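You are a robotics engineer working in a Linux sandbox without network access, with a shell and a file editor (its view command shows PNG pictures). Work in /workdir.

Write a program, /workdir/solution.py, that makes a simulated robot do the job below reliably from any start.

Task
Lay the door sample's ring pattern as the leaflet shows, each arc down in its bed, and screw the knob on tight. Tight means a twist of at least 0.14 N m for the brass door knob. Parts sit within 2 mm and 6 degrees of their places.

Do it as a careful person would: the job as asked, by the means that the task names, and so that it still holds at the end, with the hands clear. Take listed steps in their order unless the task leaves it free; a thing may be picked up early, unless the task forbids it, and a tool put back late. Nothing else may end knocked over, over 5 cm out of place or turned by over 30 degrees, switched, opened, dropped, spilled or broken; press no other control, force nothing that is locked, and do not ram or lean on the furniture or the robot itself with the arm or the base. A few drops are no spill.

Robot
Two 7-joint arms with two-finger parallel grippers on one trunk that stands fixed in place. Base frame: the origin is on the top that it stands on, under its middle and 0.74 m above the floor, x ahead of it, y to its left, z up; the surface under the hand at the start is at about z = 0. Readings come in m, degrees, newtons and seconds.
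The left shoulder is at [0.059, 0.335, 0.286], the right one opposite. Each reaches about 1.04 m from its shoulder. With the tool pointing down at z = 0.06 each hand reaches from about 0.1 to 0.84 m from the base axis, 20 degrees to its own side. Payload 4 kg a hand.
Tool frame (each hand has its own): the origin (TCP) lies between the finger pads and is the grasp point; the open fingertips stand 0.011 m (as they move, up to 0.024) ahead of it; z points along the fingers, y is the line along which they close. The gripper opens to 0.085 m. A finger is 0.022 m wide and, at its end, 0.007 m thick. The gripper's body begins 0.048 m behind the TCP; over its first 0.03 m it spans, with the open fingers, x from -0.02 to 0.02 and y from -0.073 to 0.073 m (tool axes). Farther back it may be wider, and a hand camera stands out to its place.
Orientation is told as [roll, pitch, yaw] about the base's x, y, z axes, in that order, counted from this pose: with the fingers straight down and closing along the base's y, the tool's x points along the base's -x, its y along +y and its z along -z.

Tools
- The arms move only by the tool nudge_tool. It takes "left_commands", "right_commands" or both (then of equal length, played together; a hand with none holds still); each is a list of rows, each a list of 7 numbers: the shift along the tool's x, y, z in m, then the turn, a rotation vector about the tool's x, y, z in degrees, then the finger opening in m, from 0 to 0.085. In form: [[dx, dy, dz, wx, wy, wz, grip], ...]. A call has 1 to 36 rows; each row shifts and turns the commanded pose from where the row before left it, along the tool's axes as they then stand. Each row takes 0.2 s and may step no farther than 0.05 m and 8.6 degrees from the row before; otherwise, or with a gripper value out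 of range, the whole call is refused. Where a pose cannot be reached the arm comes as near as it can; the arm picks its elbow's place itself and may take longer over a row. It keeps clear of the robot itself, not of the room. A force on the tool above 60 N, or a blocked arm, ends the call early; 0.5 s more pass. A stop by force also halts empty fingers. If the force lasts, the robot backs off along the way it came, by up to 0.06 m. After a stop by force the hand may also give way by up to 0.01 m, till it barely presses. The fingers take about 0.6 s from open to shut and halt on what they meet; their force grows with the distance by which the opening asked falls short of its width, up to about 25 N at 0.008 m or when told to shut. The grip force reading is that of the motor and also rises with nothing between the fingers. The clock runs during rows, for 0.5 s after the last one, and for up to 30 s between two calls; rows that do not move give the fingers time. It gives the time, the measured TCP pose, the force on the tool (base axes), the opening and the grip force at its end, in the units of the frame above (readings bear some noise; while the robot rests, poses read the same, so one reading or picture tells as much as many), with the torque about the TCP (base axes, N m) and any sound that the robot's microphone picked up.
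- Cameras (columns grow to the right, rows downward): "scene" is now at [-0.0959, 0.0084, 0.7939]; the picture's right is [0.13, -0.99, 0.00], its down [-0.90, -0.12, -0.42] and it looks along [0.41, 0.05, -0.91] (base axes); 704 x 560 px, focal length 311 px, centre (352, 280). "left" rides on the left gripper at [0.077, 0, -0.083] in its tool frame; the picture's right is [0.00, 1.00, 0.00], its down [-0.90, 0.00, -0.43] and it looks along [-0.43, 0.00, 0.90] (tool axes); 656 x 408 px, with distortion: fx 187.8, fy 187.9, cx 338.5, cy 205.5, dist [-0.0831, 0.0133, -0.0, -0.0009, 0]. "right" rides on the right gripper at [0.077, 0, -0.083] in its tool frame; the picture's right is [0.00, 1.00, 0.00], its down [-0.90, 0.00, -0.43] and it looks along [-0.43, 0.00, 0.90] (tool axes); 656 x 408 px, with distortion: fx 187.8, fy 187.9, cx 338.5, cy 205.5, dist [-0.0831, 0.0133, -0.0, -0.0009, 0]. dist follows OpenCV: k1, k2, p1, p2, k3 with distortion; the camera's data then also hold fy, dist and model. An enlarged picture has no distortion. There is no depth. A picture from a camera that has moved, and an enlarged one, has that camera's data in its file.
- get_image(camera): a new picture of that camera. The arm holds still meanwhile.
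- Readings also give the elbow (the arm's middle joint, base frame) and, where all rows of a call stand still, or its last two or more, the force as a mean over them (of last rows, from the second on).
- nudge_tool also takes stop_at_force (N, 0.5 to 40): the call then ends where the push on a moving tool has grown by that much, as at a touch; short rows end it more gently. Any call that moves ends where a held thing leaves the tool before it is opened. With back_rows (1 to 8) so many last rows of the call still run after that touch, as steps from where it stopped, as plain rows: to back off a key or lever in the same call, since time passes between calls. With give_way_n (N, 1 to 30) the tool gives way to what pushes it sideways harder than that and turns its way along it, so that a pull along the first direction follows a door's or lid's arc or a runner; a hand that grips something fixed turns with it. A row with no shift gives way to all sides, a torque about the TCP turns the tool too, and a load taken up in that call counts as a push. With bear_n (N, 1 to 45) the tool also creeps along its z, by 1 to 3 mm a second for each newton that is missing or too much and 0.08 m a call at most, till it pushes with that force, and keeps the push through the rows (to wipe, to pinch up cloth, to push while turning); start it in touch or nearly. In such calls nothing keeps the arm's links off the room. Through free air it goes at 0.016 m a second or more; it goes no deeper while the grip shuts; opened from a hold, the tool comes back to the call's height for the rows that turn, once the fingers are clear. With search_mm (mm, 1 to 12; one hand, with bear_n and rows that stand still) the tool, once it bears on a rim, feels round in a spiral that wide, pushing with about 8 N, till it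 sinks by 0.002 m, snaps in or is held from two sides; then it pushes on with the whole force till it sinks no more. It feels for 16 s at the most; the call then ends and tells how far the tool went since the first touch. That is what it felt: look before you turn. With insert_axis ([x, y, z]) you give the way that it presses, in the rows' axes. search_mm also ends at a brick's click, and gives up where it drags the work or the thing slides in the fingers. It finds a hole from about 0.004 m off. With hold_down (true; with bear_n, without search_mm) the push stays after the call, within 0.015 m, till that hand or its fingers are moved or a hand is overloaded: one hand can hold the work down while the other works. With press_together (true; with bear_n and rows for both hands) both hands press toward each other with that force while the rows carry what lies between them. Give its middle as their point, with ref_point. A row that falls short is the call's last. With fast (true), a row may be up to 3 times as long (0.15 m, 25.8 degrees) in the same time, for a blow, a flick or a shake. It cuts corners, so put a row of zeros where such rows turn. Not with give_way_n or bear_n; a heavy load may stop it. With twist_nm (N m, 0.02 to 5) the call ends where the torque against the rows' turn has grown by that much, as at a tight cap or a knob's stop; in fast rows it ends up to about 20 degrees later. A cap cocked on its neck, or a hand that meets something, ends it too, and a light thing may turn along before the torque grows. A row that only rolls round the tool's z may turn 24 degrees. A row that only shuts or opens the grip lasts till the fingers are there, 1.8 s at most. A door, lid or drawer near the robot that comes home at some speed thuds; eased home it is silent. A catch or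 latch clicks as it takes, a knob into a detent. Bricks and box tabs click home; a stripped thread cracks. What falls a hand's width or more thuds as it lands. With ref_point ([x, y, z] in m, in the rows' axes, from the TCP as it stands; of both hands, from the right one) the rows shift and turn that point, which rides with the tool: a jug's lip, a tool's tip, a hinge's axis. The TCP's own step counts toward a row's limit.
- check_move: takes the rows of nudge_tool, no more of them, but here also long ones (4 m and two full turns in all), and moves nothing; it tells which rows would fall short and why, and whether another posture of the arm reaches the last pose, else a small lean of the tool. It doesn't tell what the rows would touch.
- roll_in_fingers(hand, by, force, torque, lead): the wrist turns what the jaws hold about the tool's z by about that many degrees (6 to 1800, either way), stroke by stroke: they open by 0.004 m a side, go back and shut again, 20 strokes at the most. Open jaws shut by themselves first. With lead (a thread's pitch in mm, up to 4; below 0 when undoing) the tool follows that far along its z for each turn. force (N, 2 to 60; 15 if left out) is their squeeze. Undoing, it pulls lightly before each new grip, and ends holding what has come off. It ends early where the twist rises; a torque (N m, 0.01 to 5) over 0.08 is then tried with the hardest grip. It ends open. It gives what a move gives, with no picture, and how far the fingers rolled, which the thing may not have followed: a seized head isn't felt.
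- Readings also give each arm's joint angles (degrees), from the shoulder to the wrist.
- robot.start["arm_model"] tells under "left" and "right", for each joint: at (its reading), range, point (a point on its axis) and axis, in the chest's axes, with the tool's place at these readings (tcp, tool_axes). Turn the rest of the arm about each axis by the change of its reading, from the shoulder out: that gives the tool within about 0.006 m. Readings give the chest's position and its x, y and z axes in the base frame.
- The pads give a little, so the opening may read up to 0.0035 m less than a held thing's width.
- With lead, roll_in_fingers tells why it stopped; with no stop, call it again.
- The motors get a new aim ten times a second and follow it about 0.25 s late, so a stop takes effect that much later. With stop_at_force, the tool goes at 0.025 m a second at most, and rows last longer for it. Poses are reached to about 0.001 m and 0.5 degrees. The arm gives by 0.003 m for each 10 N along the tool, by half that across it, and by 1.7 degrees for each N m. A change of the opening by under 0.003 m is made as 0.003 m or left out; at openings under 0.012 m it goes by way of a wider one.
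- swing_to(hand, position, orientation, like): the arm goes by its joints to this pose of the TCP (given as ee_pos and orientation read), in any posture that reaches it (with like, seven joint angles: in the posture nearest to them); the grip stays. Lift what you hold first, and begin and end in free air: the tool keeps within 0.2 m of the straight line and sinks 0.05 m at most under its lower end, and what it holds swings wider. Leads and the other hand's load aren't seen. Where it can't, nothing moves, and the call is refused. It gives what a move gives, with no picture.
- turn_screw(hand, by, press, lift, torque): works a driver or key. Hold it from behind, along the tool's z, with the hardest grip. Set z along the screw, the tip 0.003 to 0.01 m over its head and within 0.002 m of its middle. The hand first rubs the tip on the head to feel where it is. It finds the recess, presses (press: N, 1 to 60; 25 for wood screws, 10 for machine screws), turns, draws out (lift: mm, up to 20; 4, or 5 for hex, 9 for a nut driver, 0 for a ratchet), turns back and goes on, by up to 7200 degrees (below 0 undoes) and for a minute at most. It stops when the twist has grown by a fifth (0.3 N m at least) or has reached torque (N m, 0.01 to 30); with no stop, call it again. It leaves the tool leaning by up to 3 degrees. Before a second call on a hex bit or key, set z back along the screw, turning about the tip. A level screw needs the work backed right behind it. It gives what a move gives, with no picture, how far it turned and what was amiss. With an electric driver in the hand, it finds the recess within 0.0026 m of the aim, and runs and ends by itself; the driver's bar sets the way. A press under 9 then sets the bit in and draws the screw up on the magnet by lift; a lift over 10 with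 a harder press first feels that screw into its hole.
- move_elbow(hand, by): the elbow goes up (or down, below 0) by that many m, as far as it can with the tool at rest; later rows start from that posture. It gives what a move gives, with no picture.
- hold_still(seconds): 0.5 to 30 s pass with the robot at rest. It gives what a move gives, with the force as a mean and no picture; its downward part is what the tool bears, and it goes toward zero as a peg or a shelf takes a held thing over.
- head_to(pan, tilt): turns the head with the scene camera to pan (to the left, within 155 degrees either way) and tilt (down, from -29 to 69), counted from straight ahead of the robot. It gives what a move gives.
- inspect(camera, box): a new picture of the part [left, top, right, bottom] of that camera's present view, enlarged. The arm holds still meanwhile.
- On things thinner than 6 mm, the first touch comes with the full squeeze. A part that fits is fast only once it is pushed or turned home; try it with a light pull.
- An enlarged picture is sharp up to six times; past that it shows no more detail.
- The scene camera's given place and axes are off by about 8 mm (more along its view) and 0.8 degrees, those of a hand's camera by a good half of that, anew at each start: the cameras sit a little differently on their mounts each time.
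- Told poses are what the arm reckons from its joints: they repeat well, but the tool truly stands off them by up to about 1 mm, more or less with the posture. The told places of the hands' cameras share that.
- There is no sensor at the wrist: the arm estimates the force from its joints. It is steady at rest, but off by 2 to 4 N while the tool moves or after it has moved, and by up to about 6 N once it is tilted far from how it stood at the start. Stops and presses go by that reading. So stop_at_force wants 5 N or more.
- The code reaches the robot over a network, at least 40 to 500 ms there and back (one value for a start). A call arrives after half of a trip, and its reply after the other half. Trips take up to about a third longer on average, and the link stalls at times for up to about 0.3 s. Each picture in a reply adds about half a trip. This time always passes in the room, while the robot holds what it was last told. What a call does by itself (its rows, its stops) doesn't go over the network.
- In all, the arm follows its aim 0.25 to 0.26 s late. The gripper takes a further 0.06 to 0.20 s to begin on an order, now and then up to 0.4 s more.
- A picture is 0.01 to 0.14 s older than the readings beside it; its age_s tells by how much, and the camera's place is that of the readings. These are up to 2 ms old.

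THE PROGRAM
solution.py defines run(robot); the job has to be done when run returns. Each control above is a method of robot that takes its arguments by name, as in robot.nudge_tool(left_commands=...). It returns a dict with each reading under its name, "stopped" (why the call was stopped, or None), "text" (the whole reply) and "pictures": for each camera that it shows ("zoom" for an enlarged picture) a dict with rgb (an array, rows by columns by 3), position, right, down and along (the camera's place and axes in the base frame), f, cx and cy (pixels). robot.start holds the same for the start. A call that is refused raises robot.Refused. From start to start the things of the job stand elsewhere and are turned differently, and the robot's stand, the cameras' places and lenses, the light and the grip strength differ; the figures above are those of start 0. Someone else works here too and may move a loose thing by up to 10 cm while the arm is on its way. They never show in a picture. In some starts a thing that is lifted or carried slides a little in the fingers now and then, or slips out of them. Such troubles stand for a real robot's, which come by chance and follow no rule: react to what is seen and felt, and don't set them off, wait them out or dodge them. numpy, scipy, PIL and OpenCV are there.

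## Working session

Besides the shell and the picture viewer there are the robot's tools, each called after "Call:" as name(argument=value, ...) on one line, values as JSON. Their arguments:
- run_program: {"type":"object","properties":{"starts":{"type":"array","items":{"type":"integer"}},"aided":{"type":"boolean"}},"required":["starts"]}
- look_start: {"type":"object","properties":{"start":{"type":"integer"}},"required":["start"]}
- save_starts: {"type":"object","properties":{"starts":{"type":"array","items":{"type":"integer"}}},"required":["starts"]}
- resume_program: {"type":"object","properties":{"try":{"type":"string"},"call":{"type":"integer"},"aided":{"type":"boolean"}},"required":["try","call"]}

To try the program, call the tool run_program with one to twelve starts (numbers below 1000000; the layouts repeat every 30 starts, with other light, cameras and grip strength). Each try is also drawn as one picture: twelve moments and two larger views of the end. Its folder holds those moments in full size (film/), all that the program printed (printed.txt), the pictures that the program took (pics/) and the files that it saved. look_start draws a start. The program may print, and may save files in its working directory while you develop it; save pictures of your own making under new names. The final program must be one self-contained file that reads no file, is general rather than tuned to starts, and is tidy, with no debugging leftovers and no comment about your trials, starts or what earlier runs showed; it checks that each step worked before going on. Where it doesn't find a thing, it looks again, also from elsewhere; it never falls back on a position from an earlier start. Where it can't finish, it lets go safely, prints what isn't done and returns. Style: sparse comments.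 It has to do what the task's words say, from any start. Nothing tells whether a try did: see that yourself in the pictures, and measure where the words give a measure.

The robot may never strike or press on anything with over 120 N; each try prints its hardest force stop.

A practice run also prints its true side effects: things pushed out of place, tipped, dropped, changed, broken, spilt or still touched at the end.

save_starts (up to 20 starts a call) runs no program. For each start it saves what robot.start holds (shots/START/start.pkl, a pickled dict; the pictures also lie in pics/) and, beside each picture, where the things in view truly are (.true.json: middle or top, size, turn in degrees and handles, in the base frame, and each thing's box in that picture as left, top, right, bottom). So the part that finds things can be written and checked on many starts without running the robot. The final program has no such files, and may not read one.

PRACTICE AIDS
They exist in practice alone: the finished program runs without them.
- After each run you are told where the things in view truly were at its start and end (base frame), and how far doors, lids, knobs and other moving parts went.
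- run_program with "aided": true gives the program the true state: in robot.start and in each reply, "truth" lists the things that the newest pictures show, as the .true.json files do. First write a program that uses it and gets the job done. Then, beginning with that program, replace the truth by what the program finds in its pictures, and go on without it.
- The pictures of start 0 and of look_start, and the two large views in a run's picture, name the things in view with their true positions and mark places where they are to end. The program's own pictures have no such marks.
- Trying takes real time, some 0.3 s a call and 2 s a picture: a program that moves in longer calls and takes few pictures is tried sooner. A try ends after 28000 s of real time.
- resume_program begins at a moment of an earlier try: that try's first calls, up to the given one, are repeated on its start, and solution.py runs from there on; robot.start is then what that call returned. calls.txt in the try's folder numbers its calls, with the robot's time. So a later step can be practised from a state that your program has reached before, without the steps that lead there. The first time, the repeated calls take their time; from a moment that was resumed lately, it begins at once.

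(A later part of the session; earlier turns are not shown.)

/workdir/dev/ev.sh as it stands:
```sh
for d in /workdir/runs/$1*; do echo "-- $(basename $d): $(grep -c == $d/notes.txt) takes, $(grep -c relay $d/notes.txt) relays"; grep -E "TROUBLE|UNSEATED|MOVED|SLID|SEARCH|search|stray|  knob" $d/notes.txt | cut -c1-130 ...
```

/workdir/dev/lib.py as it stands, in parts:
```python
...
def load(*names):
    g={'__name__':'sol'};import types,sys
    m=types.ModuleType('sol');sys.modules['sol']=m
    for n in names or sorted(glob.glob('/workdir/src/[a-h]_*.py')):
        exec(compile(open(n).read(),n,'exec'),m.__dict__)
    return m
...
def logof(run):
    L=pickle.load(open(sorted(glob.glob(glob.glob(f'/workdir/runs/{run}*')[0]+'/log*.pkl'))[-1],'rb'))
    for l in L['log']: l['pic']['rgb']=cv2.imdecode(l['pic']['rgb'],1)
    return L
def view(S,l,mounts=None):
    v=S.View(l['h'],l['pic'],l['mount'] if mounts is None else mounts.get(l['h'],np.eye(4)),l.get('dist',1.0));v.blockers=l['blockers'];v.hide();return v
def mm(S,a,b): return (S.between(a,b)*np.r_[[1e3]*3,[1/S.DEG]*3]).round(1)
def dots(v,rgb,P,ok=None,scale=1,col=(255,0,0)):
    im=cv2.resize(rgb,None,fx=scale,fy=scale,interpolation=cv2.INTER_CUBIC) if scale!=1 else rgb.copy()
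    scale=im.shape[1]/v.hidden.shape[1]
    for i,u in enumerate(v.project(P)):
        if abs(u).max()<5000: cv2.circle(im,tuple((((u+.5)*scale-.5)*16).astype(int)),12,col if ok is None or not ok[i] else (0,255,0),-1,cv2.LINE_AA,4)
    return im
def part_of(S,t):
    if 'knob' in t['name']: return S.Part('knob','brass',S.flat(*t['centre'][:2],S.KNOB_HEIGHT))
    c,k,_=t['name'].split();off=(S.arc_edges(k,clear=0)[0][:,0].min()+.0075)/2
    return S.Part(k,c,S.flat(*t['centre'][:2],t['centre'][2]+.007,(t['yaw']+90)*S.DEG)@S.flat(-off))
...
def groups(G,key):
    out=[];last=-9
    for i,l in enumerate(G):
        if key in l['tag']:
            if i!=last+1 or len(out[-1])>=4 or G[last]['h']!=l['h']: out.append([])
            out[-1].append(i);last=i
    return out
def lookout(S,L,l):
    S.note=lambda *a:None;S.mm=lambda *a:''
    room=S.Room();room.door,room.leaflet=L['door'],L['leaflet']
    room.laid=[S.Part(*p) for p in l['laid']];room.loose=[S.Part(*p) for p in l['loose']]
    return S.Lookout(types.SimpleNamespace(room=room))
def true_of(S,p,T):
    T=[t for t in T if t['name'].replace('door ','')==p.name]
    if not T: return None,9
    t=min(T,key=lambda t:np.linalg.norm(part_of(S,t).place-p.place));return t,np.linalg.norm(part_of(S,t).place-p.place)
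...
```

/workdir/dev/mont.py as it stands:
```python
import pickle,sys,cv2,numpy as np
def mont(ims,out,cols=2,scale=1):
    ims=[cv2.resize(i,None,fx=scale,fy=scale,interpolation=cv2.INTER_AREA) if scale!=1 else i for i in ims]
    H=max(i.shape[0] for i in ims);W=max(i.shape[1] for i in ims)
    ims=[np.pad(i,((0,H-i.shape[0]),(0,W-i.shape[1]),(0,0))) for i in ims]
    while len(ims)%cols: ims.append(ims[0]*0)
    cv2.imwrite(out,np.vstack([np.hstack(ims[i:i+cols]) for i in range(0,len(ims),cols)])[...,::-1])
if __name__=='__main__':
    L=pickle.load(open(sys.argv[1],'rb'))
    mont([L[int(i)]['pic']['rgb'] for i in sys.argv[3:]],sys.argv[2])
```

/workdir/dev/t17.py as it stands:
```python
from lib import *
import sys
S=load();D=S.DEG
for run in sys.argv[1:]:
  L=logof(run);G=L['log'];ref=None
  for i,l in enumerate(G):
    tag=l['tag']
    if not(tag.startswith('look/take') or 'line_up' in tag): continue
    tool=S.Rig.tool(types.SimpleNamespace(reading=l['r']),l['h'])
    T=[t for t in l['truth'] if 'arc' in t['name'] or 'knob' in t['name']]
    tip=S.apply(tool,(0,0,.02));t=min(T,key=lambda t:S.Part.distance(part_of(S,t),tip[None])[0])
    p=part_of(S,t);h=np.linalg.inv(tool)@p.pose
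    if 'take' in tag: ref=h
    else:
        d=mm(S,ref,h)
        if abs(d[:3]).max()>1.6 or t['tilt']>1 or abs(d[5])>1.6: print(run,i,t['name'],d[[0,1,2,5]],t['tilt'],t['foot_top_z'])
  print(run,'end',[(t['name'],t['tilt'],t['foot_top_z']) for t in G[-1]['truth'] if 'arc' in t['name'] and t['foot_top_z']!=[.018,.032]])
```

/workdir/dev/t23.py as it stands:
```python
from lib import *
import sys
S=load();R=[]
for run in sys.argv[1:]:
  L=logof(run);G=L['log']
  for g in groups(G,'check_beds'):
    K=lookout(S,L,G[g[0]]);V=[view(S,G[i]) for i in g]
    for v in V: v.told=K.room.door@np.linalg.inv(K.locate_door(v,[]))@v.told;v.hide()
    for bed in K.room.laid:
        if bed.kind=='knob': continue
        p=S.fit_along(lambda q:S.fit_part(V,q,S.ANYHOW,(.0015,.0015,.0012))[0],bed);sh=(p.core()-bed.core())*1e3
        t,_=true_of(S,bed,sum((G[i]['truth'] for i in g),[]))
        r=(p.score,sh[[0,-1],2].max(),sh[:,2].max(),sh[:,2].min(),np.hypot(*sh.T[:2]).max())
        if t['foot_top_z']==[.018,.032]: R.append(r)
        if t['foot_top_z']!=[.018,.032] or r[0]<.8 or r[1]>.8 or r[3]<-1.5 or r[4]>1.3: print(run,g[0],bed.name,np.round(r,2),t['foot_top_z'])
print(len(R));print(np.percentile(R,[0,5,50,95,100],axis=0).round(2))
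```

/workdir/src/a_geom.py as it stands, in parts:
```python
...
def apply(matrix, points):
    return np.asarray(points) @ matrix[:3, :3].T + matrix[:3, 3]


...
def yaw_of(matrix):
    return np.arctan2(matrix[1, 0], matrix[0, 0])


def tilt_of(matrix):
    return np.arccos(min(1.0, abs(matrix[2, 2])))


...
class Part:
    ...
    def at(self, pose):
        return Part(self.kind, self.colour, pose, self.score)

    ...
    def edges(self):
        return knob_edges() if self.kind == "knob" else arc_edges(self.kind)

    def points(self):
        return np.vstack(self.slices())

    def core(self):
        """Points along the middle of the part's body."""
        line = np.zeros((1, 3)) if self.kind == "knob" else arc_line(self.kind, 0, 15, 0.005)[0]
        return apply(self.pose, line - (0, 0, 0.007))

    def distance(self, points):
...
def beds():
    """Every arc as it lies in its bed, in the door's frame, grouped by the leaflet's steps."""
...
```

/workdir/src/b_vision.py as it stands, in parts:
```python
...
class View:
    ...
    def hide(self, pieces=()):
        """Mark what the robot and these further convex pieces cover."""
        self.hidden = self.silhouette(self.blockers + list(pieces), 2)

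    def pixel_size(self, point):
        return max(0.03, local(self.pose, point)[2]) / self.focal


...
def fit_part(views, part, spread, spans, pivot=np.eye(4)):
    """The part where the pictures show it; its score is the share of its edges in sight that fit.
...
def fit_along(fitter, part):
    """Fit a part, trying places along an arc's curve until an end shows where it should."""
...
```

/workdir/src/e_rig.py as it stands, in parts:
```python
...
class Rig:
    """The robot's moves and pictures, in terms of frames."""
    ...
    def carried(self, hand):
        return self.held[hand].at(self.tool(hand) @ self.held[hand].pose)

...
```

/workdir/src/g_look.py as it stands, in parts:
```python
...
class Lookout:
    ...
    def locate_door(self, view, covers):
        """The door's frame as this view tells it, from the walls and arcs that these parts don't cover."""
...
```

Call:
run_program(starts=[5,7,8,9], aided=true)

```text
start 5: the program ran to its end; ended at 1252 s after 585 calls; force stops 0; side effects: none; picture: runs/019_start5/film.png
truly, at the start (base frame, m): cream inner arc middle [0.447, -0.297, 0.007], turned 177.0 degrees; teal inner arc middle [0.179, -0.355, 0.007], turned 58.0 degrees; gold middle arc middle [0.342, -0.097, 0.007], turned -159.0 degrees; cream middle arc middle [0.13, 0.036, 0.007], turned -76.0 degrees; gold middle arc middle [0.155, -0.122, 0.007], turned -23.0 degrees; cream middle arc middle [0.477, -0.17, 0.007], turned -26.0 degrees; teal outer arc middle [0.175, 0.341, 0.007], turned 60.0 degrees; gold outer arc middle [0.581, 0.486, 0.007], turned 46.0 degrees; teal outer arc middle [0.396, 0.498, 0.007], turned 16.0 degrees; gold outer arc middle [0.304, 0.36, 0.007], turned -72.0 degrees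; cream corner arc middle [0.275, 0.63, 0.007], turned 81.0 degrees; cream corner arc middle [0.371, 0.64, 0.007], turned 154.0 degrees; cream corner arc middle [0.277, 0.248, 0.007], turned 14.0 degrees; cream corner arc middle [0.455, 0.299, 0.007], turned 145.0 degrees; brass door knob middle [0.308, -0.344, 0.019], turned 47.0 degrees; door sample leaflet middle [0.648, 0.121, 0.133], turned -92.0 degrees
truly, at the end (base frame, m): cream inner arc middle [0.381, 0.1, 0.025], turned -90.0 degrees; teal inner arc middle [0.339, 0.1, 0.025], turned 90.0 degrees; gold middle arc middle [0.401, 0.141, 0.025], turned -45.0 degrees; cream middle arc middle [0.319, 0.142, 0.025], turned 45.0 degrees; gold middle arc middle [0.319, 0.058, 0.025], turned 135.0 degrees; cream middle arc middle [0.401, 0.059, 0.025], turned -135.0 degrees; teal outer arc middle [0.299, 0.039, 0.025], turned 135.0 degrees; gold outer arc middle [0.422, 0.039, 0.025], turned -135.0 degrees; teal outer arc middle [0.422, 0.161, 0.025], turned -45.0 degrees; gold outer arc middle [0.299, 0.162, 0.025], turned 45.0 degrees; cream corner arc middle [0.259, -0.001, 0.025], turned -44.0 degrees; cream corner arc middle [0.461, -0.001, 0.025], turned 45.0 degrees; cream corner arc middle [0.259, 0.201, 0.025], turned -135.0 degrees; cream corner arc middle [0.461, 0.201, 0.025], turned 135.0 degrees; brass door knob middle [0.36, 0.1, 0.037], turned 77.0 degrees

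start 7: the program ran to its end; ended at 1089 s after 451 calls; force stops 0; side effects: none; picture: runs/019_start7/film.png
truly, at the start (base frame, m): cream inner arc middle [0.158, -0.355, 0.007], turned -67.0 degrees; teal inner arc middle [0.408, -0.149, 0.007], turned 171.0 degrees; gold middle arc middle [0.258, -0.144, 0.007], turned -141.0 degrees; cream middle arc middle [0.153, 0.025, 0.007], turned -58.0 degrees; gold middle arc middle [0.452, -0.332, 0.007], turned 164.0 degrees; cream middle arc middle [0.516, -0.058, 0.007], turned 105.0 degrees; teal outer arc middle [0.241, 0.325, 0.007], turned -96.0 degrees; gold outer arc middle [0.394, 0.374, 0.007], turned -101.0 degrees; teal outer arc middle [0.493, 0.336, 0.007], turned 76.0 degrees; gold outer arc middle [0.604, 0.425, 0.007], turned -78.0 degrees; cream corner arc middle [0.284, 0.475, 0.007], turned 105.0 degrees; cream corner arc middle [0.165, 0.343, 0.007], turned 178.0 degrees; cream corner arc middle [0.227, 0.542, 0.007], turned 146.0 degrees; cream corner arc middle [0.144, 0.473, 0.007], turned -131.0 degrees; brass door knob middle [0.306, -0.277, 0.019], turned 161.0 degrees; door sample leaflet middle [0.659, 0.1, 0.133], turned -90.0 degrees
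truly, at the end (base frame, m): cream inner arc middle [0.381, 0.1, 0.025], turned -90.0 degrees; teal inner arc middle [0.339, 0.1, 0.025], turned 90.0 degrees; gold middle arc middle [0.401, 0.141, 0.025], turned -45.0 degrees; cream middle arc middle [0.318, 0.141, 0.025], turned 45.0 degrees; gold middle arc middle [0.319, 0.058, 0.025], turned 136.0 degrees; cream middle arc middle [0.401, 0.059, 0.025], turned -135.0 degrees; teal outer arc middle [0.421, 0.161, 0.025], turned -45.0 degrees; gold outer arc middle [0.298, 0.161, 0.025], turned 45.0 degrees; teal outer arc middle [0.299, 0.039, 0.025], turned 135.0 degrees; gold outer arc middle [0.421, 0.039, 0.025], turned -135.0 degrees; cream corner arc middle [0.461, -0.001, 0.025], turned 45.0 degrees; cream corner arc middle [0.259, 0.201, 0.025], turned -135.0 degrees; cream corner arc middle [0.461, 0.202, 0.025], turned 135.0 degrees; cream corner arc middle [0.259, -0.001, 0.025], turned -45.0 degrees; brass door knob middle [0.36, 0.1, 0.037], turned 117.0 degrees

start 8: the program ran to its end; ended at 1181 s after 477 calls; force stops 0; side effects: none; picture: runs/019_start8/film.png
truly, at the start (base frame, m): cream inner arc middle [0.115, -0.067, 0.007], turned -71.0 degrees; teal inner arc middle [0.148, -0.207, 0.007], turned -34.0 degrees; gold middle arc middle [0.51, 0.024, 0.007], turned -96.0 degrees; cream middle arc middle [0.246, -0.352, 0.007], turned 10.0 degrees; gold middle arc middle [0.465, -0.295, 0.007], turned -101.0 degrees; cream middle arc middle [0.33, -0.216, 0.007], turned 174.0 degrees; teal outer arc middle [0.161, 0.211, 0.007], turned 84.0 degrees; gold outer arc middle [0.405, 0.439, 0.007], turned 81.0 degrees; teal outer arc middle [0.45, 0.237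, 0.007], turned -85.0 degrees; gold outer arc middle [0.278, 0.294, 0.007], turned -111.0 degrees; cream corner arc middle [0.155, 0.429, 0.007], turned -120.0 degrees; cream corner arc middle [0.574, 0.298, 0.007], turned -82.0 degrees; cream corner arc middle [0.596, 0.447, 0.007], turned 58.0 degrees; cream corner arc middle [0.522, 0.445, 0.007], turned -175.0 degrees; brass door knob middle [0.383, -0.144, 0.019], turned -142.0 degrees; door sample leaflet middle [0.65, 0.01, 0.133], turned -88.0 degrees
truly, at the end (base frame, m): cream inner arc middle [0.381, 0.0, 0.025], turned -90.0 degrees; teal inner arc middle [0.339, 0.0, 0.025], turned 90.0 degrees; gold middle arc middle [0.319, -0.041, 0.025], turned 135.0 degrees; cream middle arc middle [0.319, 0.041, 0.025], turned 45.0 degrees; gold middle arc middle [0.402, 0.041, 0.025], turned -45.0 degrees; cream middle arc middle [0.402, -0.041, 0.025], turned -135.0 degrees; teal outer arc middle [0.299, -0.061, 0.025], turned 135.0 degrees; gold outer arc middle [0.421, -0.062, 0.025], turned -135.0 degrees; teal outer arc middle [0.422, 0.061, 0.025], turned -45.0 degrees; gold outer arc middle [0.298, 0.061, 0.025], turned 45.0 degrees; cream corner arc middle [0.259, 0.101, 0.025], turned -135.0 degrees; cream corner arc middle [0.259, -0.101, 0.025], turned -46.0 degrees; cream corner arc middle [0.461, -0.1, 0.025], turned 44.0 degrees; cream corner arc middle [0.461, 0.101, 0.025], turned 135.0 degrees; brass door knob middle [0.36, 0.0, 0.037], turned -7.0 degrees

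start 9: the program ran to its end; ended at 3710 s after 2133 calls; force stops 0; side effects: none; picture: runs/019_start9/film.png
truly, at the start (base frame, m): cream inner arc middle [0.188, -0.452, 0.007], turned -82.0 degrees; teal inner arc middle [0.469, -0.583, 0.007], turned 100.0 degrees; gold middle arc middle [0.101, -0.128, 0.007], turned 82.0 degrees; cream middle arc middle [0.278, -0.372, 0.007], turned 109.0 degrees; gold middle arc middle [0.358, -0.537, 0.007], turned 113.0 degrees; cream middle arc middle [0.431, -0.359, 0.007], turned -140.0 degrees; teal outer arc middle [0.118, 0.018, 0.007], turned 105.0 degrees; gold outer arc middle [0.471, -0.064, 0.007], turned -93.0 degrees; teal outer arc middle [0.623, 0.182, 0.007], turned 53.0 degrees; gold outer arc middle [0.244, 0.344, 0.007], turned 27.0 degrees; cream corner arc middle [0.436, 0.267, 0.007], turned -8.0 degrees; cream corner arc middle [0.345, 0.175, 0.007], turned 132.0 degrees; cream corner arc middle [0.24, 0.054, 0.007], turned -164.0 degrees; cream corner arc middle [0.162, 0.181, 0.007], turned -24.0 degrees; door sample leaflet middle [0.615, -0.145, 0.133], turned -89.0 degrees
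truly, at the end (base frame, m): cream inner arc middle [0.331, -0.15, 0.025], turned -90.0 degrees; teal inner arc middle [0.289, -0.15, 0.025], turned 90.0 degrees; gold middle arc middle [0.269, -0.191, 0.025], turned 135.0 degrees; cream middle arc middle [0.268, -0.109, 0.025], turned 45.0 degrees; gold middle arc middle [0.351, -0.109, 0.025], turned -45.0 degrees; cream middle arc middle [0.351, -0.191, 0.025], turned -135.0 degrees; teal outer arc middle [0.248, -0.211, 0.025], turned 135.0 degrees; gold outer arc middle [0.372, -0.211, 0.025], turned -135.0 degrees; teal outer arc middle [0.371, -0.089, 0.025], turned -45.0 degrees; gold outer arc middle [0.249, -0.088, 0.025], turned 45.0 degrees; cream corner arc middle [0.467, 0.21, 0.01], turned -18.0 degrees; cream corner arc middle [0.411, -0.049, 0.025], turned 135.0 degrees; cream corner arc middle [0.411, -0.251, 0.025], turned 44.0 degrees; cream corner arc middle [0.209, -0.251, 0.025], turned -45.0 degrees
Stopped: the cream corner arc couldn't be taken. Not done: lay 1 cream corner arc, screw the knob on tight.
```

```bash
cd /workdir; sh dev/ev.sh 019_start[578]; grep -E "==|TROUBLE|UNSEATED|MOVED|SLID|SEARCH|search|stray" runs/019_start9/notes.txt | cut -c1-110 | awk 'NR<75' ; grep -c . runs/019_start9/notes.txt
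```

```text
-- 019_start5: 24 takes, 4 relays
UNSEATED cream middle arc #65|SLID #96|UNSEATED teal outer arc #107|UNSEATED cream corner arc #149|UNSEATED cream corner arc #149|UNSEATED cream corner arc #165|  knob 0.86 0.1 -0.2 0.2 0.1 -0.2 -0.0 #184
-- 019_start7: 19 takes, 3 relays
SLID #27|SLID #71|SLID #83|TROUBLE the cream corner arc slipped out 624.4 #98|search cream corner arc #98|stray cream corner arc 0.93 [0.4388 0.3456 0.0136] 2 #102|  knob 0.82 0.2 0.1 0.3 0.0 -0.5 0.0 #141
-- 019_start8: 19 takes, 1 relays
UNSEATED cream middle arc #57|SLID #61|UNSEATED cream middle arc #67|TROUBLE the cream corner arc slipped out 761.8 #120|search cream corner arc #120|stray cream corner arc 0.99 [0.521  0.2747 0.0135] 1 #124|  knob 0.88 -0.2 0.1 0.2 0.2 0.1 0.0 #153
== teal inner arc right 0.5 direct 0 65.6 #13
== cream inner arc right 1.9 relay 15 97.4 #19
== cream inner arc right 0.3 direct 0 121.3 #23
TROUBLE the cream inner arc slipped out 141.5 #26
search cream inner arc #26
stray cream inner arc 0.85 [ 0.4661 -0.4661  0.0138] 1 #30
== cream inner arc right 0.2 direct 0 156.5 #30
== gold middle arc right 0.2 direct 0 206.4 #40
== cream middle arc right 0.0 direct 0 239.0 #46
== gold middle arc right 1.9 relay 15 273.7 #52
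== gold middle arc left 0.5 direct 0 302.7 #56
== cream middle arc left 2.3 direct 0 339.9 #62
== teal outer arc left 0.1 direct 0 398.0 #72
== gold outer arc left 0.0 direct 0 434.7 #78
== teal outer arc right 5.2 direct 0 479.0 #88
== gold outer arc right 0.6 direct 0 518.3 #94
== cream corner arc right 0.0 direct 0 567.9 #104
== cream corner arc right 0.2 direct 0 593.1 #110
== cream corner arc left 1.8 direct 0 632.0 #116
TROUBLE the cream corner arc slipped out 653.4 #119
search cream corner arc #119
search cream corner arc #123
search cream corner arc #130
search cream corner arc #134
search cream corner arc #141
== cream corner arc left 1.3 direct 0 751.8 #148
search cream corner arc #150
search cream corner arc #154
search cream corner arc #161
search cream corner arc #165
search cream corner arc #172
MOVED #179
== cream corner arc left 1.3 direct 0 875.2 #179
search cream corner arc #181
search cream corner arc #185
search cream corner arc #192
search cream corner arc #196
search cream corner arc #203
MOVED #210
== cream corner arc left 1.3 direct 0 990.0 #210
search cream corner arc #212
search cream corner arc #216
search cream corner arc #223
search cream corner arc #227
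search cream corner arc #234
MOVED #241
== cream corner arc left 1.3 direct 0 1105.5 #241
search cream corner arc #243
search cream corner arc #247
search cream corner arc #254
search cream corner arc #258
search cream corner arc #265
MOVED #272
== cream corner arc left 1.3 direct 0 1222.2 #272
search cream corner arc #274
search cream corner arc #278
search cream corner arc #285
search cream corner arc #289
search cream corner arc #296
search cream corner arc #303
TROUBLE the cream corner arc wasn't found 1352.9 #310
== cream corner arc right 0.8 relay 0 1352.9 #310
TROUBLE the cream corner arc slipped out 1381.5 #313
search cream corner arc #313
stray cream corner arc 0.86 [0.3716 0.0875 0.014 ] 3 #317
search cream corner arc #317
search cream corner arc #324
search cream corner arc #328
search cream corner arc #335
== cream corner arc left 0.1 direct 0 1487.7 #342
search cream corner arc #345
stray cream corner arc 0.99 [0.4108 0.1671 0.0128] 2 #349
MOVED #349
== cream corner arc left 0.1 direct 0 1518.7 #349
487
```

View /workdir/runs/019_start9/film.png

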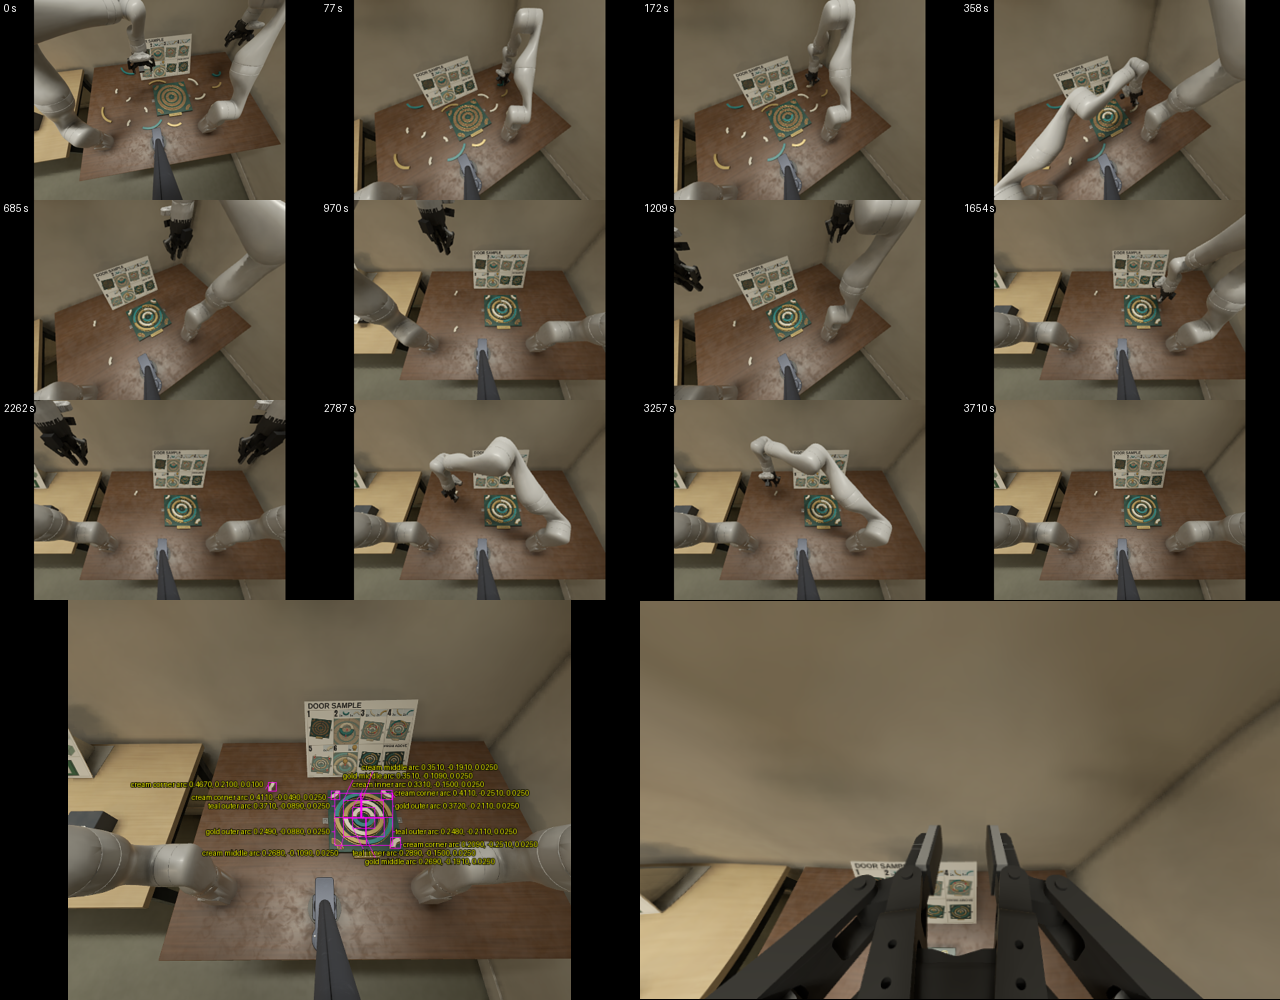

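```bash
cd /workdir/dev; python t23.py 019_start5 019_start7 019_start8; python t17.py 019_start5 019_start7 019_start8 | cut -c1-110; grep -h -B1 UNSEATED ../runs/019_start[58]/notes.txt | grep check
```

```text
019_start5 61 cream middle arc [ 0.91  1.23  1.23 -0.06  0.79] [0.017, 0.035]
019_start5 103 teal outer arc [ 0.71  2.43  2.43 -0.21  0.78] [0.017, 0.037]
019_start5 145 cream corner arc [ 1.    1.13  1.13 -0.01  0.68] [0.018, 0.032]
019_start5 145 cream corner arc [ 1.    1.17  1.17 -0.39  0.62] [0.018, 0.032]
019_start5 161 cream corner arc [ 1.    1.05  1.05 -0.07  1.33] [0.018, 0.032]
019_start5 161 cream corner arc [1.   0.95 0.95 0.18 1.14] [0.018, 0.032]
019_start5 171 cream corner arc [ 1.    1.18  1.18 -0.09  0.84] [0.018, 0.032]
019_start8 53 cream middle arc [ 0.88  1.85  1.85 -0.38  1.66] [0.017, 0.036]
019_start8 63 cream middle arc [ 0.9   2.    2.   -0.3   1.58] [0.017, 0.035]
148
[[ 0.88 -0.87 -0.51 -1.15  0.13]
 [ 0.9  -0.59 -0.34 -0.81  0.2 ]
 [ 0.94 -0.11  0.07 -0.33  0.46]
 [ 1.    0.49  0.58 -0.    1.03]
 [ 1.    1.18  1.18  0.22  1.33]]
019_start5 36 gold middle arc [-0.2 -1.2  3.6  0.4] 1 [0.053, 0.068]
019_start5 37 gold middle arc [-0.6 -0.8  3.8  0.4] 1 [0.041, 0.056]
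019_start5 68 cream middle arc [ 0.2  0.1  0.4 -0.7] 4 [0.05, 0.066]
019_start5 69 cream middle arc [ 0.2  0.   0.6 -0.7] 4 [0.037, 0.053]
019_start5 94 teal outer arc [ 0.6  3.5 -0.6  2. ] 1 [0.048, 0.064]
019_start5 95 teal outer arc [ 0.3  3.2 -0.6  1.9] 1 [0.035, 0.051]
019_start5 110 teal outer arc [-0.   0.2 -0.5  0.5] 3 [0.05, 0.066]
019_start5 111 teal outer arc [-0.  -0.4 -0.6  0.1] 3 [0.037, 0.053]
019_start5 152 cream corner arc [-0.4  0.1 -0.1  0.4] 3 [0.048, 0.065]
019_start5 153 cream corner arc [-0.  -0.5  0.2  0.4] 3 [0.036, 0.052]
019_start5 158 cream corner arc [ 1.1 -0.2 -0.9  0.3] 4 [0.048, 0.066]
019_start5 159 cream corner arc [ 1.5  0.7 -1.2  0.3] 4 [0.035, 0.053]
019_start5 168 cream corner arc [ 1.1 -0.9 -0.2  0.6] 2 [0.05, 0.065]
019_start5 169 cream corner arc [ 0.1 -0.6 -0.6  0.6] 2 [0.037, 0.052]
019_start5 178 brass door knob [  0.3  -0.6 -49.7 -28.5] 1 [0.05, 0.088]
019_start5 179 brass door knob [ -0.    0.2 -36.8 -28.5] 1 [0.037, 0.074]
019_start5 end []
019_start7 26 cream inner arc [ 0.1 -0.8 -4.   0. ] 7 [0.041, 0.066]
019_start7 27 cream inner arc [-0.1 -0.1 -3.6  0.4] 7 [0.029, 0.054]
019_start7 64 teal outer arc [ 0.4 -1.8  0.4 -0.7] 0 [0.05, 0.064]
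019_start7 70 gold outer arc [ 0.3  3.5 -1.   2.5] 1 [0.047, 0.064]
019_start7 71 gold outer arc [-0.4  3.8 -1.1  1.9] 1 [0.034, 0.051]
019_start7 82 gold outer arc [-1.5 -3.5  1.  -1.2] 0 [0.051, 0.065]
019_start7 83 gold outer arc [-1.3 -2.8  1.  -1.7] 0 [0.038, 0.052]
019_start7 135 brass door knob [  0.3  -0.1 -50.3  46.4] 0 [0.05, 0.087]
019_start7 136 brass door knob [  0.5  -0.6 -36.8  46.4] 0 [0.037, 0.074]
019_start7 end []
019_start8 17 teal inner arc [-1.6  1.8 -0.5  0.1] 0 [0.037, 0.052]
019_start8 60 cream middle arc [ 0.2  0.2 -0.2  0.5] 3 [0.049, 0.065]
019_start8 61 cream middle arc [ 0.5  0.4  0.3 -0. ] 3 [0.037, 0.053]
019_start8 70 cream middle arc [ 0.1 -0.2  0.6 -0.1] 2 [0.05, 0.066]
019_start8 71 cream middle arc [ 0.2  0.1  1.2 -0.1] 2 [0.037, 0.053]
019_start8 86 gold outer arc [ 0.1 -1.9 -0.7 -0.6] 1 [0.048, 0.063]
019_start8 147 brass door knob [ 1.000e-01 -5.000e-01 -4.970e+01 -1.337e+02] 0 [0.05, 0.087]
019_start8 148 brass door knob [   0.6    0.4  -36.2 -133.6] 0 [0.037, 0.074]
019_start8 end []
  check cream middle arc 0.91 [ 1.2  0.8 -0.1] 0.8 #65
  check teal outer arc 0.71 [-0.2  0.5  2.4] 0.8 #107
  check cream corner arc 1.0 [0.  0.2 1.1] 0.7 #149
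  check cream corner arc 1.0 [ 1.2 -0.1 -0.3] 0.6 #149
  check cream corner arc 1.0 [-0.   0.1  1. ] 1.3 #165
  check cream middle arc 0.88 [ 1.9  0.7 -0.4] 1.7 #57
  check cream middle arc 0.9 [ 2.   0.8 -0.3] 1.6 #67
```

```bash
cd /workdir/dev; python - <<'E'
from lib import *
S=load();L=logof('019_start9');G=L['log']
for i in (119,120,121,122,148,149):
    print(i,G[i]['tag'],[t for t in G[i]['truth'] if 'corner' in t['name'] and .008<t['centre'][2]<.02][:1])
mont([G[i]['pic']['rgb'] for i in (119,120,121,122,148,149)],'../v/a.png',cols=3)
print([l['loose'] for l in G[13:14]][0][-1], [t['centre'] for l in G[:7] for t in l['truth'] if 'knob' in t['name']])
E
grep -n "" ../runs/019_start9/calls.txt | awk '$2>648 && $2<660' | head
```

```text
119 look/views_round/<lambda>/search [{'name': 'cream corner arc', 'centre': [0.467, 0.21, 0.01], 'size': [0.05, 0.02, 0.014], 'yaw': -18.0, 'tilt': 90, 'foot_top_z': [-0.002, 0.023]}]
120 look/views_round/<lambda>/search [{'name': 'cream corner arc', 'centre': [0.467, 0.21, 0.01], 'size': [0.05, 0.02, 0.014], 'yaw': -18.0, 'tilt': 90, 'foot_top_z': [-0.002, 0.023]}]
121 look/views_round/<lambda>/search [{'name': 'cream corner arc', 'centre': [0.467, 0.21, 0.01], 'size': [0.05, 0.02, 0.014], 'yaw': -18.0, 'tilt': 90, 'foot_top_z': [-0.002, 0.023]}]
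122 look/views_round/<lambda>/search [{'name': 'cream corner arc', 'centre': [0.467, 0.21, 0.01], 'size': [0.05, 0.02, 0.014], 'yaw': -18.0, 'tilt': 90, 'foot_top_z': [-0.002, 0.023]}]
148 look/look_at/approach/take [{'name': 'cream corner arc', 'centre': [0.467, 0.21, 0.01], 'size': [0.05, 0.02, 0.014], 'yaw': -18.0, 'tilt': 90, 'foot_top_z': [-0.002, 0.023]}]
149 look/approach/take/fetch [{'name': 'cream corner arc', 'centre': [0.467, 0.21, 0.01], 'size': [0.05, 0.02, 0.014], 'yaw': -18.0, 'tilt': 90, 'foot_top_z': [-0.002, 0.023]}]
('knob', 'brass', array([[ 9.99953834e-01, -9.60880544e-03, -3.24349596e-08,
         5.42027028e-02],
       [ 9.60880544e-03,  9.99953834e-01,  2.89523063e-08,
        -4.09845185e-01],
       [ 3.21552652e-08, -2.92626309e-08,  1.00000000e+00,
         3.69999810e-02],
       [ 0.00000000e+00,  0.00000000e+00,  0.00000000e+00,
         1.00000000e+00]])) [[0.055, -0.409, 0.019]]
371:371 648.4 s nudge_tool
372:372 649.6 s nudge_tool
373:373 650.6 s nudge_tool
374:374 650.6 s inspect
375:375 651.9 s nudge_tool
376:376 653.4 s swing_to
377:377 654.6 s nudge_tool
```

View /workdir/v/a.png

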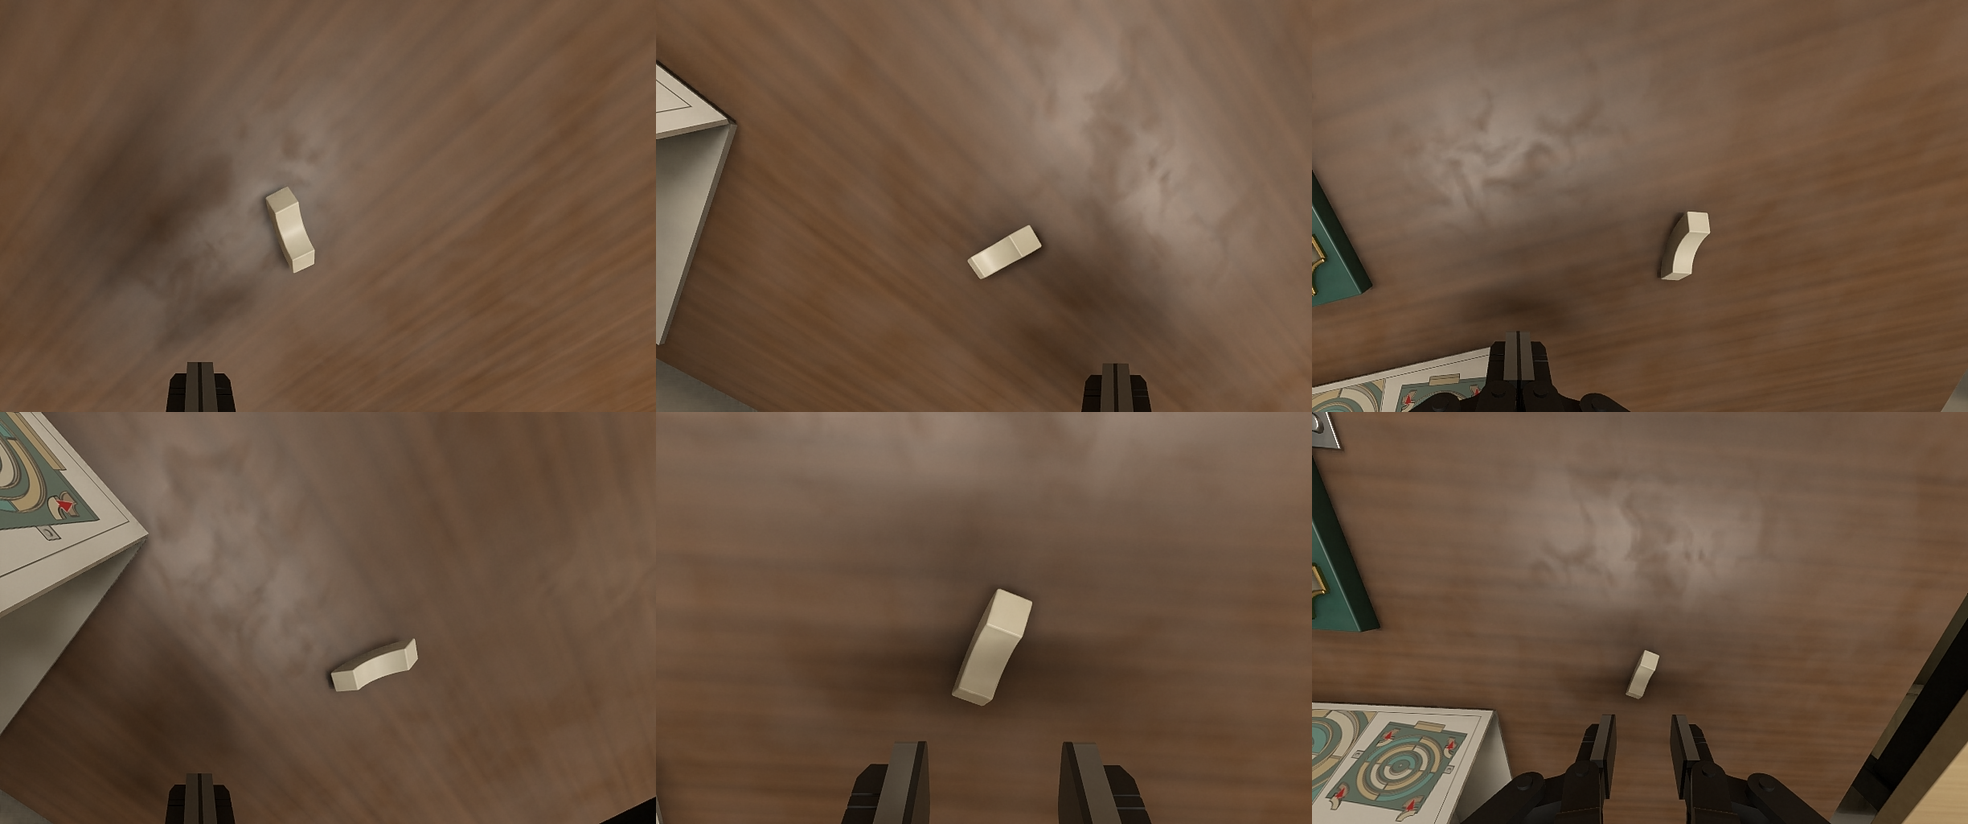

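```bash
cd /workdir/dev; cat > t28.py <<'E'
from lib import *
import sys
S=load();out=[]
for run in sys.argv[1:]:
  L=logof(run);G=L['log']
  for g in groups(G,'check_beds'):
    K=lookout(S,L,G[g[0]]);V=[view(S,G[i]) for i in g]
    for v in V: v.told=K.room.door@np.linalg.inv(K.locate_door(v,[]))@v.told;v.hide()
    for bed in K.room.laid:
        if bed.kind=='knob': continue
        p=S.fit_along(lambda q:S.fit_part(V,q,S.ANYHOW,(.0015,.0015,.0012))[0],bed)
        q,fits,seen=S.fit_part(V,p,S.ANYHOW,(.0015,.0012,.001))
        t,_=true_of(S,bed,sum((G[i]['truth'] for i in g),[]))
        out.append(dict(run=run,i=g[0],name=bed.name,kind=bed.kind,bed=bed.pose,p=p.pose,q=q.pose,score=q.score,seen=seen.mean(1),t=t,door=L['door']))
pickle.dump(out,open('/tmp/beds.pkl','wb'))
E
python t28.py 015_start0 015_start3 018_start5 018_start6 019_start5 019_start7 019_start8; cat > t29.py <<'E'
from lib import *
S=load();O=pickle.load(open('/tmp/beds.pkl','rb'));R={}
for o in O:
    bed=S.Part(o['kind'],'',o['bed']);r=[]
    for k in'pq':
        p=bed.at(o[k]);sh=(p.core()-bed.core())*1e3;r+=[sh[[0,-1],2].max(),(p.points()-bed.points())[:,2].max()*1e3,S.tilt_of(p.pose)/S.DEG]
    ok=o['t']['foot_top_z']==[.018,.032]
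    if ok: R.setdefault(o['kind'],[]).append(r)
    if not ok or r[3]>.9: print(o['run'],o['i'],o['name'],'bearing %d'%round(S.yaw_of(o['bed'])/S.DEG),'OK' if ok else 'tilt %d'%o['t']['tilt'],np.round(r,1),mm(S,o['bed'],o['q']),o['seen'].round(1))
for k in R: print(k,len(R[k]),np.percentile(R[k],[50,100],axis=0).round(1).tolist())
E
python t29.py
```

```text
015_start0 58 cream middle arc bearing -45 tilt 2 [2.4 2.8 3.  2.4 2.8 3. ] [ 0.   1.   1.5  2.  -2.2  0.8] [1.  1.  0.9 1. ]
015_start0 82 gold outer arc bearing 135 tilt 3 [3.3 3.6 3.3 3.3 3.6 3.3] [0.4 3.6 0.3 1.4 3.  2.2] [0.4 1.  1.  1. ]
015_start0 114 gold outer arc bearing 135 tilt 3 [3.1 3.4 3.1 3.1 3.4 3. ] [0.9 3.5 0.1 1.6 2.5 2.3] [0.7 1.  1.  1. ]
015_start3 49 cream middle arc bearing 135 tilt 3 [2.4 2.6 2.5 2.5 2.6 2.6] [0.8 0.9 0.6 1.7 1.9 0.9] [1. 1. 1. 1.]
015_start3 77 cream middle arc bearing 135 tilt 3 [2.1 2.3 2.  2.1 2.2 2. ] [0.3 0.3 0.7 1.4 1.4 0.1] [1. 1. 1. 1.]
015_start3 101 cream middle arc bearing 135 tilt 3 [2.2 2.3 1.3 2.1 2.3 1.3] [0.5 0.3 1.1 1.3 0.3 0.1] [0.9 1.  1.  1. ]
018_start5 67 cream middle arc bearing 135 tilt 3 [1.4 1.6 1.1 1.4 1.5 1.1] [ 0.6 -0.6  0.8 -0.9 -0.5 -0.2] [1.  1.  0.9 1. ]
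019_start5 61 cream middle arc bearing 135 tilt 3 [1.2 1.4 1.1 1.3 1.5 1.1] [ 0.5 -0.4  0.8 -0.9 -0.5  0.1] [1. 1. 1. 1.]
019_start5 103 teal outer arc bearing -135 tilt 3 [2.4 2.6 1.7 2.5 2.7 1.9] [ 0.6 -0.1  0.5  1.2  1.4 -0.2] [1.  1.  1.  0.8]
019_start5 145 cream corner arc bearing -135 OK [1.1 1.6 4.6 1.1 1.6 4.7] [ 0.6 -0.   0.2  1.9  4.2 -1.5] [1.  0.  0.2 0. ]
019_start5 145 cream corner arc bearing 135 OK [1.2 1.8 6.2 1.2 1.9 6.3] [ 0.8  0.2 -0.1 -2.6  5.8  1.4] [0.  0.3 0.  1. ]
019_start5 161 cream corner arc bearing -45 OK [1.  1.5 4.2 1.  1.4 4.2] [ 1.2 -0.9  0.1  1.8  3.8 -1.4] [0.  1.  0.  0.3]
019_start5 161 cream corner arc bearing -135 OK [1.  1.4 3.8 1.  1.4 3.8] [ 1.3  0.3  0.3 -1.2  3.6  1. ] [1.  0.  0.3 0. ]
019_start5 171 cream corner arc bearing -45 OK [1.2 1.7 4.8 1.2 1.7 4.8] [ 1.  -0.5  0.1  2.1  4.3 -1. ] [0.  1.  0.  0.3]
019_start8 53 cream middle arc bearing 135 tilt 4 [1.9 2.1 1.5 2.2 2.5 1.9] [ 0.7 -1.2  0.8 -1.9  0.1 -1. ] [1. 1. 1. 1.]
019_start8 63 cream middle arc bearing 135 tilt 3 [2.  2.2 1.5 2.1 2.3 1.6] [ 0.8 -0.9  0.8 -1.6  0.2 -0.9] [1. 1. 1. 1.]
inner 71 [[-0.3, 0.1, 0.4, -0.3, 0.1, 0.4], [0.2, 0.9, 1.8, 0.2, 0.9, 1.9]]
middle 106 [[-0.2, 0.3, 1.3, -0.2, 0.3, 1.3], [0.2, 1.2, 3.2, 0.2, 1.2, 3.2]]
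outer 65 [[-0.2, 0.0, 0.5, -0.2, -0.0, 0.5], [0.2, 0.5, 1.2, 0.2, 0.5, 1.3]]
corner 32 [[0.1, 0.5, 3.4, 0.1, 0.5, 3.4], [1.2, 1.8, 6.2, 1.2, 1.9, 6.3]]
```

```bash
cd /workdir/dev; cat > t30.py <<'E'
from lib import *
import sys
S=load()
for run in sys.argv[1:]:
  L=logof(run);G=L['log']
  for i,l in enumerate(G):
    if not l['tag'].startswith('look/lay'): continue
    p=G[i-1];k,c,h=p['held'][0];bed=S.Part(*l['laid'][-1])
    t,_=true_of(S,bed,l['truth']);ok=t['foot_top_z']==[.018,.032]
    tool=S.Rig.tool(types.SimpleNamespace(reading=p['r']),p['h']);carried=S.Part(k,c,tool@h)
    t2,_=true_of(S,carried,p['truth']);e=mm(S,carried.pose,part_of(S,t2).pose)
    if not ok or (k=='middle' and c=='cream'): print(run[4:],i,p['h'][0],c,k,'%4d'%round(S.yaw_of(bed.pose)/S.DEG),'ok   ' if ok else 'PERCH','hold x %.0f'%(h[0,3]*1e3),'err',e[[0,1,2,5]],'tilt',t2['tilt'],'j',np.round(p['r'][p['h']+'_joint angles']).astype(int)[[3,5]])
E
python t30.py 018_start5 018_start6 019_start5 019_start7 019_start8 019_start9; grep -B8 -m1 "#61" ../runs/019_start5/notes.txt | cut -c1-120;  grep -B8 -m1 "laid.*#53" ../runs/019_start8/notes.txt | cut -c1-120; grep -B8 -m1 "laid.*#63" ../runs/019_start8/notes.txt | cut -c1-120
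```

```text
start5 44 r cream middle  -45 ok    hold x 1 err [-0.3 -2.3  0.2 -1. ] tilt 0 j [90 46]
start5 66 l cream middle  135 PERCH hold x 1 err [-0.9 -2.9  0.1 -1. ] tilt 0 j [130  24]
start6 62 r cream middle  -45 ok    hold x -0 err [-0.3 -0.8  2.6 -0. ] tilt 0 j [118  31]
start6 89 l cream middle  135 ok    hold x 0 err [-0.7  1.8 -1.   0.1] tilt 0 j [116  32]
start5 44 r cream middle  -45 ok    hold x 1 err [-0.  -2.2  1.3 -0.6] tilt 1 j [90 47]
start5 60 l cream middle  135 PERCH hold x 2 err [-0.5 -2.8  0.2 -0.8] tilt 0 j [130  24]
start5 70 l cream middle  135 ok    hold x 0 err [-1.1  0.7  0.8 -0.1] tilt 4 j [130  24]
start5 96 r teal outer -135 PERCH hold x -42 err [-1.   3.8 -0.6  2.1] tilt 1 j [105  38]
start7 44 l cream middle  -45 ok    hold x 2 err [-0.8 -2.7 -0.2 -0.9] tilt 0 j [106  38]
start7 56 r cream middle  135 ok    hold x 2 err [-0.6  2.7 -0.1  0.9] tilt 0 j [85 49]
start8 40 l cream middle  -45 ok    hold x 0 err [ 0.3  0.8 -0.2  0.9] tilt 0 j [91 46]
start8 52 l cream middle  135 PERCH hold x 2 err [-0.  -1.9  0.1 -1. ] tilt 0 j [118  31]
start8 62 l cream middle  135 PERCH hold x 2 err [-0.2 -1.6  0.5 -2.2] tilt 3 j [117  32]
start8 72 l cream middle  135 ok    hold x 0 err [-0.4 -0.2  1.4 -0.1] tilt 2 j [118  31]
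start9 51 r cream middle  -45 ok    hold x -2 err [-1.   0.7 -0.3  1. ] tilt 0 j [128  25]
start9 67 l cream middle  135 ok    hold x -35 err [-0.   1.  -0.5  0. ] tilt 0 j [99 42]
width cream middle arc 0.016 0.0161 39.4 moved 0.0005 #57
gripped 0.94 0.3 1.7 -0.0 0.0 0.0 -0.0 #58
  held 0.89 0.1 -1.0 0.0 -0.0 -0.0 -0.3 #59
  door 359 411 -0.4 -0.1 0.1 0.1 -0.1 -0.0 #59
  held 0.89 0.0 -1.0 0.0 -0.0 -0.0 -0.1 #60
  door 320 363 -0.7 -0.1 -0.1 0.1 0.0 -0.0 #60
  seat False 0.4 0.6 -3.2 0.1 0.2 -0.2 [-2.5, 0.1, 0.2] #60
  rub 1.1 -0.0 -1.2 0.2 -0.0 0.4 [-3.0, -0.7, 5.3] None #60
  laid 0.68 1.5 #61
width cream middle arc 0.016 0.0159 39.0 moved 0.0024 #49
gripped 0.94 0.3 1.4 0.0 0.0 -0.0 1.0 #50
  held 0.9 -0.7 -0.3 0.0 0.0 -0.0 0.1 #51
  door 354 417 -0.1 0.1 -0.1 0.2 0.1 -0.0 #51
  held 0.91 -0.0 -0.6 0.0 -0.0 -0.0 -0.0 #52
  door 310 368 -0.1 0.1 -0.2 0.3 0.2 -0.0 #52
  seat False -0.3 0.1 -3.9 0.3 0.1 -0.0 [-1.0, 1.4, 2.9] #52
  rub 1.1 0.2 -1.2 0.0 -0.0 -0.0 [-1.0, 2.5, 5.5] None #52
  laid 0.72 1.5 #53
gripped 0.83 -0.2 0.0 0.0 0.0 -0.0 -0.0 #60
  held 0.82 -0.1 2.1 0.0 0.0 -0.0 1.6 #61
SLID #61
  door 360 415 -0.1 0.2 -0.3 0.3 0.1 -0.0 #61
  held 0.85 -0.2 0.1 0.0 0.0 -0.0 0.3 #62
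  door 322 375 -0.2 -0.1 -0.1 0.3 0.2 -0.1 #62
  seat False -0.6 0.2 -3.4 -0.1 0.1 -0.2 [-0.5, 1.7, 1.2] #62
  rub 0.9 0.8 -0.6 -0.2 -0.2 0.2 [-0.2, 2.0, 3.4] None #62
  laid 0.68 1.3 #63
```

```bash
cd /workdir/dev; cat > t31.py <<'E'
from lib import *
import sys
S=load();ims=[]
for a in sys.argv[1:]:
    run,i=a.split(':');L=logof(run);l=L['log'][int(i)];v=view(S,l);tool=S.Rig.tool(types.SimpleNamespace(reading=l['r']),l['h'])
    tip=S.apply(tool,(0,0,.02));t=min([t for t in l['truth'] if 'arc' in t['name']],key=lambda t:part_of(S,t).distance(tip[None])[0]);p=part_of(S,t)
    f,fits,seen=S.fit_part([v],p,S.ON_TABLE,(.004,.002,.0015));print(a,l['tag'][:14],round(f.score,2),mm(S,p.pose,f.pose),round(v.pixel_size(f.place)*1e3,2))
    im=np.uint8(255*(l['pic']['rgb']/255)**.8)
    ims.append(dots(v,im,S.apply(f.pose,f.edges()[0]),fits[0]))
mont(ims,'../v/a.png',cols=3)
E
python t31.py 019_start5:56 019_start5:57 019_start5:59 019_start7:40 019_start7:41 019_start7:43
```

```text
019_start5:56 look/look_at/a 0.88 [ 0.7  0.8  0.1 -0.   0.   0.4] 0.34
019_start5:57 look/take/fetc 0.89 [0.9 2.8 0.  0.  0.  1.2] 0.25
019_start5:59 look/line_up/b 0.86 [ 0.7  1.8 -0.  -0.  -0.   0.9] 0.32
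019_start7:40 look/look_at/a 0.83 [ 0.1  0.3  0.1 -0.   0.   0.7] 0.33
019_start7:41 look/take/fetc 0.93 [0.6 1.2 0.  0.  0.  0.8] 0.25
019_start7:43 look/line_up/b 0.8 [ 0.6  1.7  0.  -0.   0.   0.4] 0.32
```

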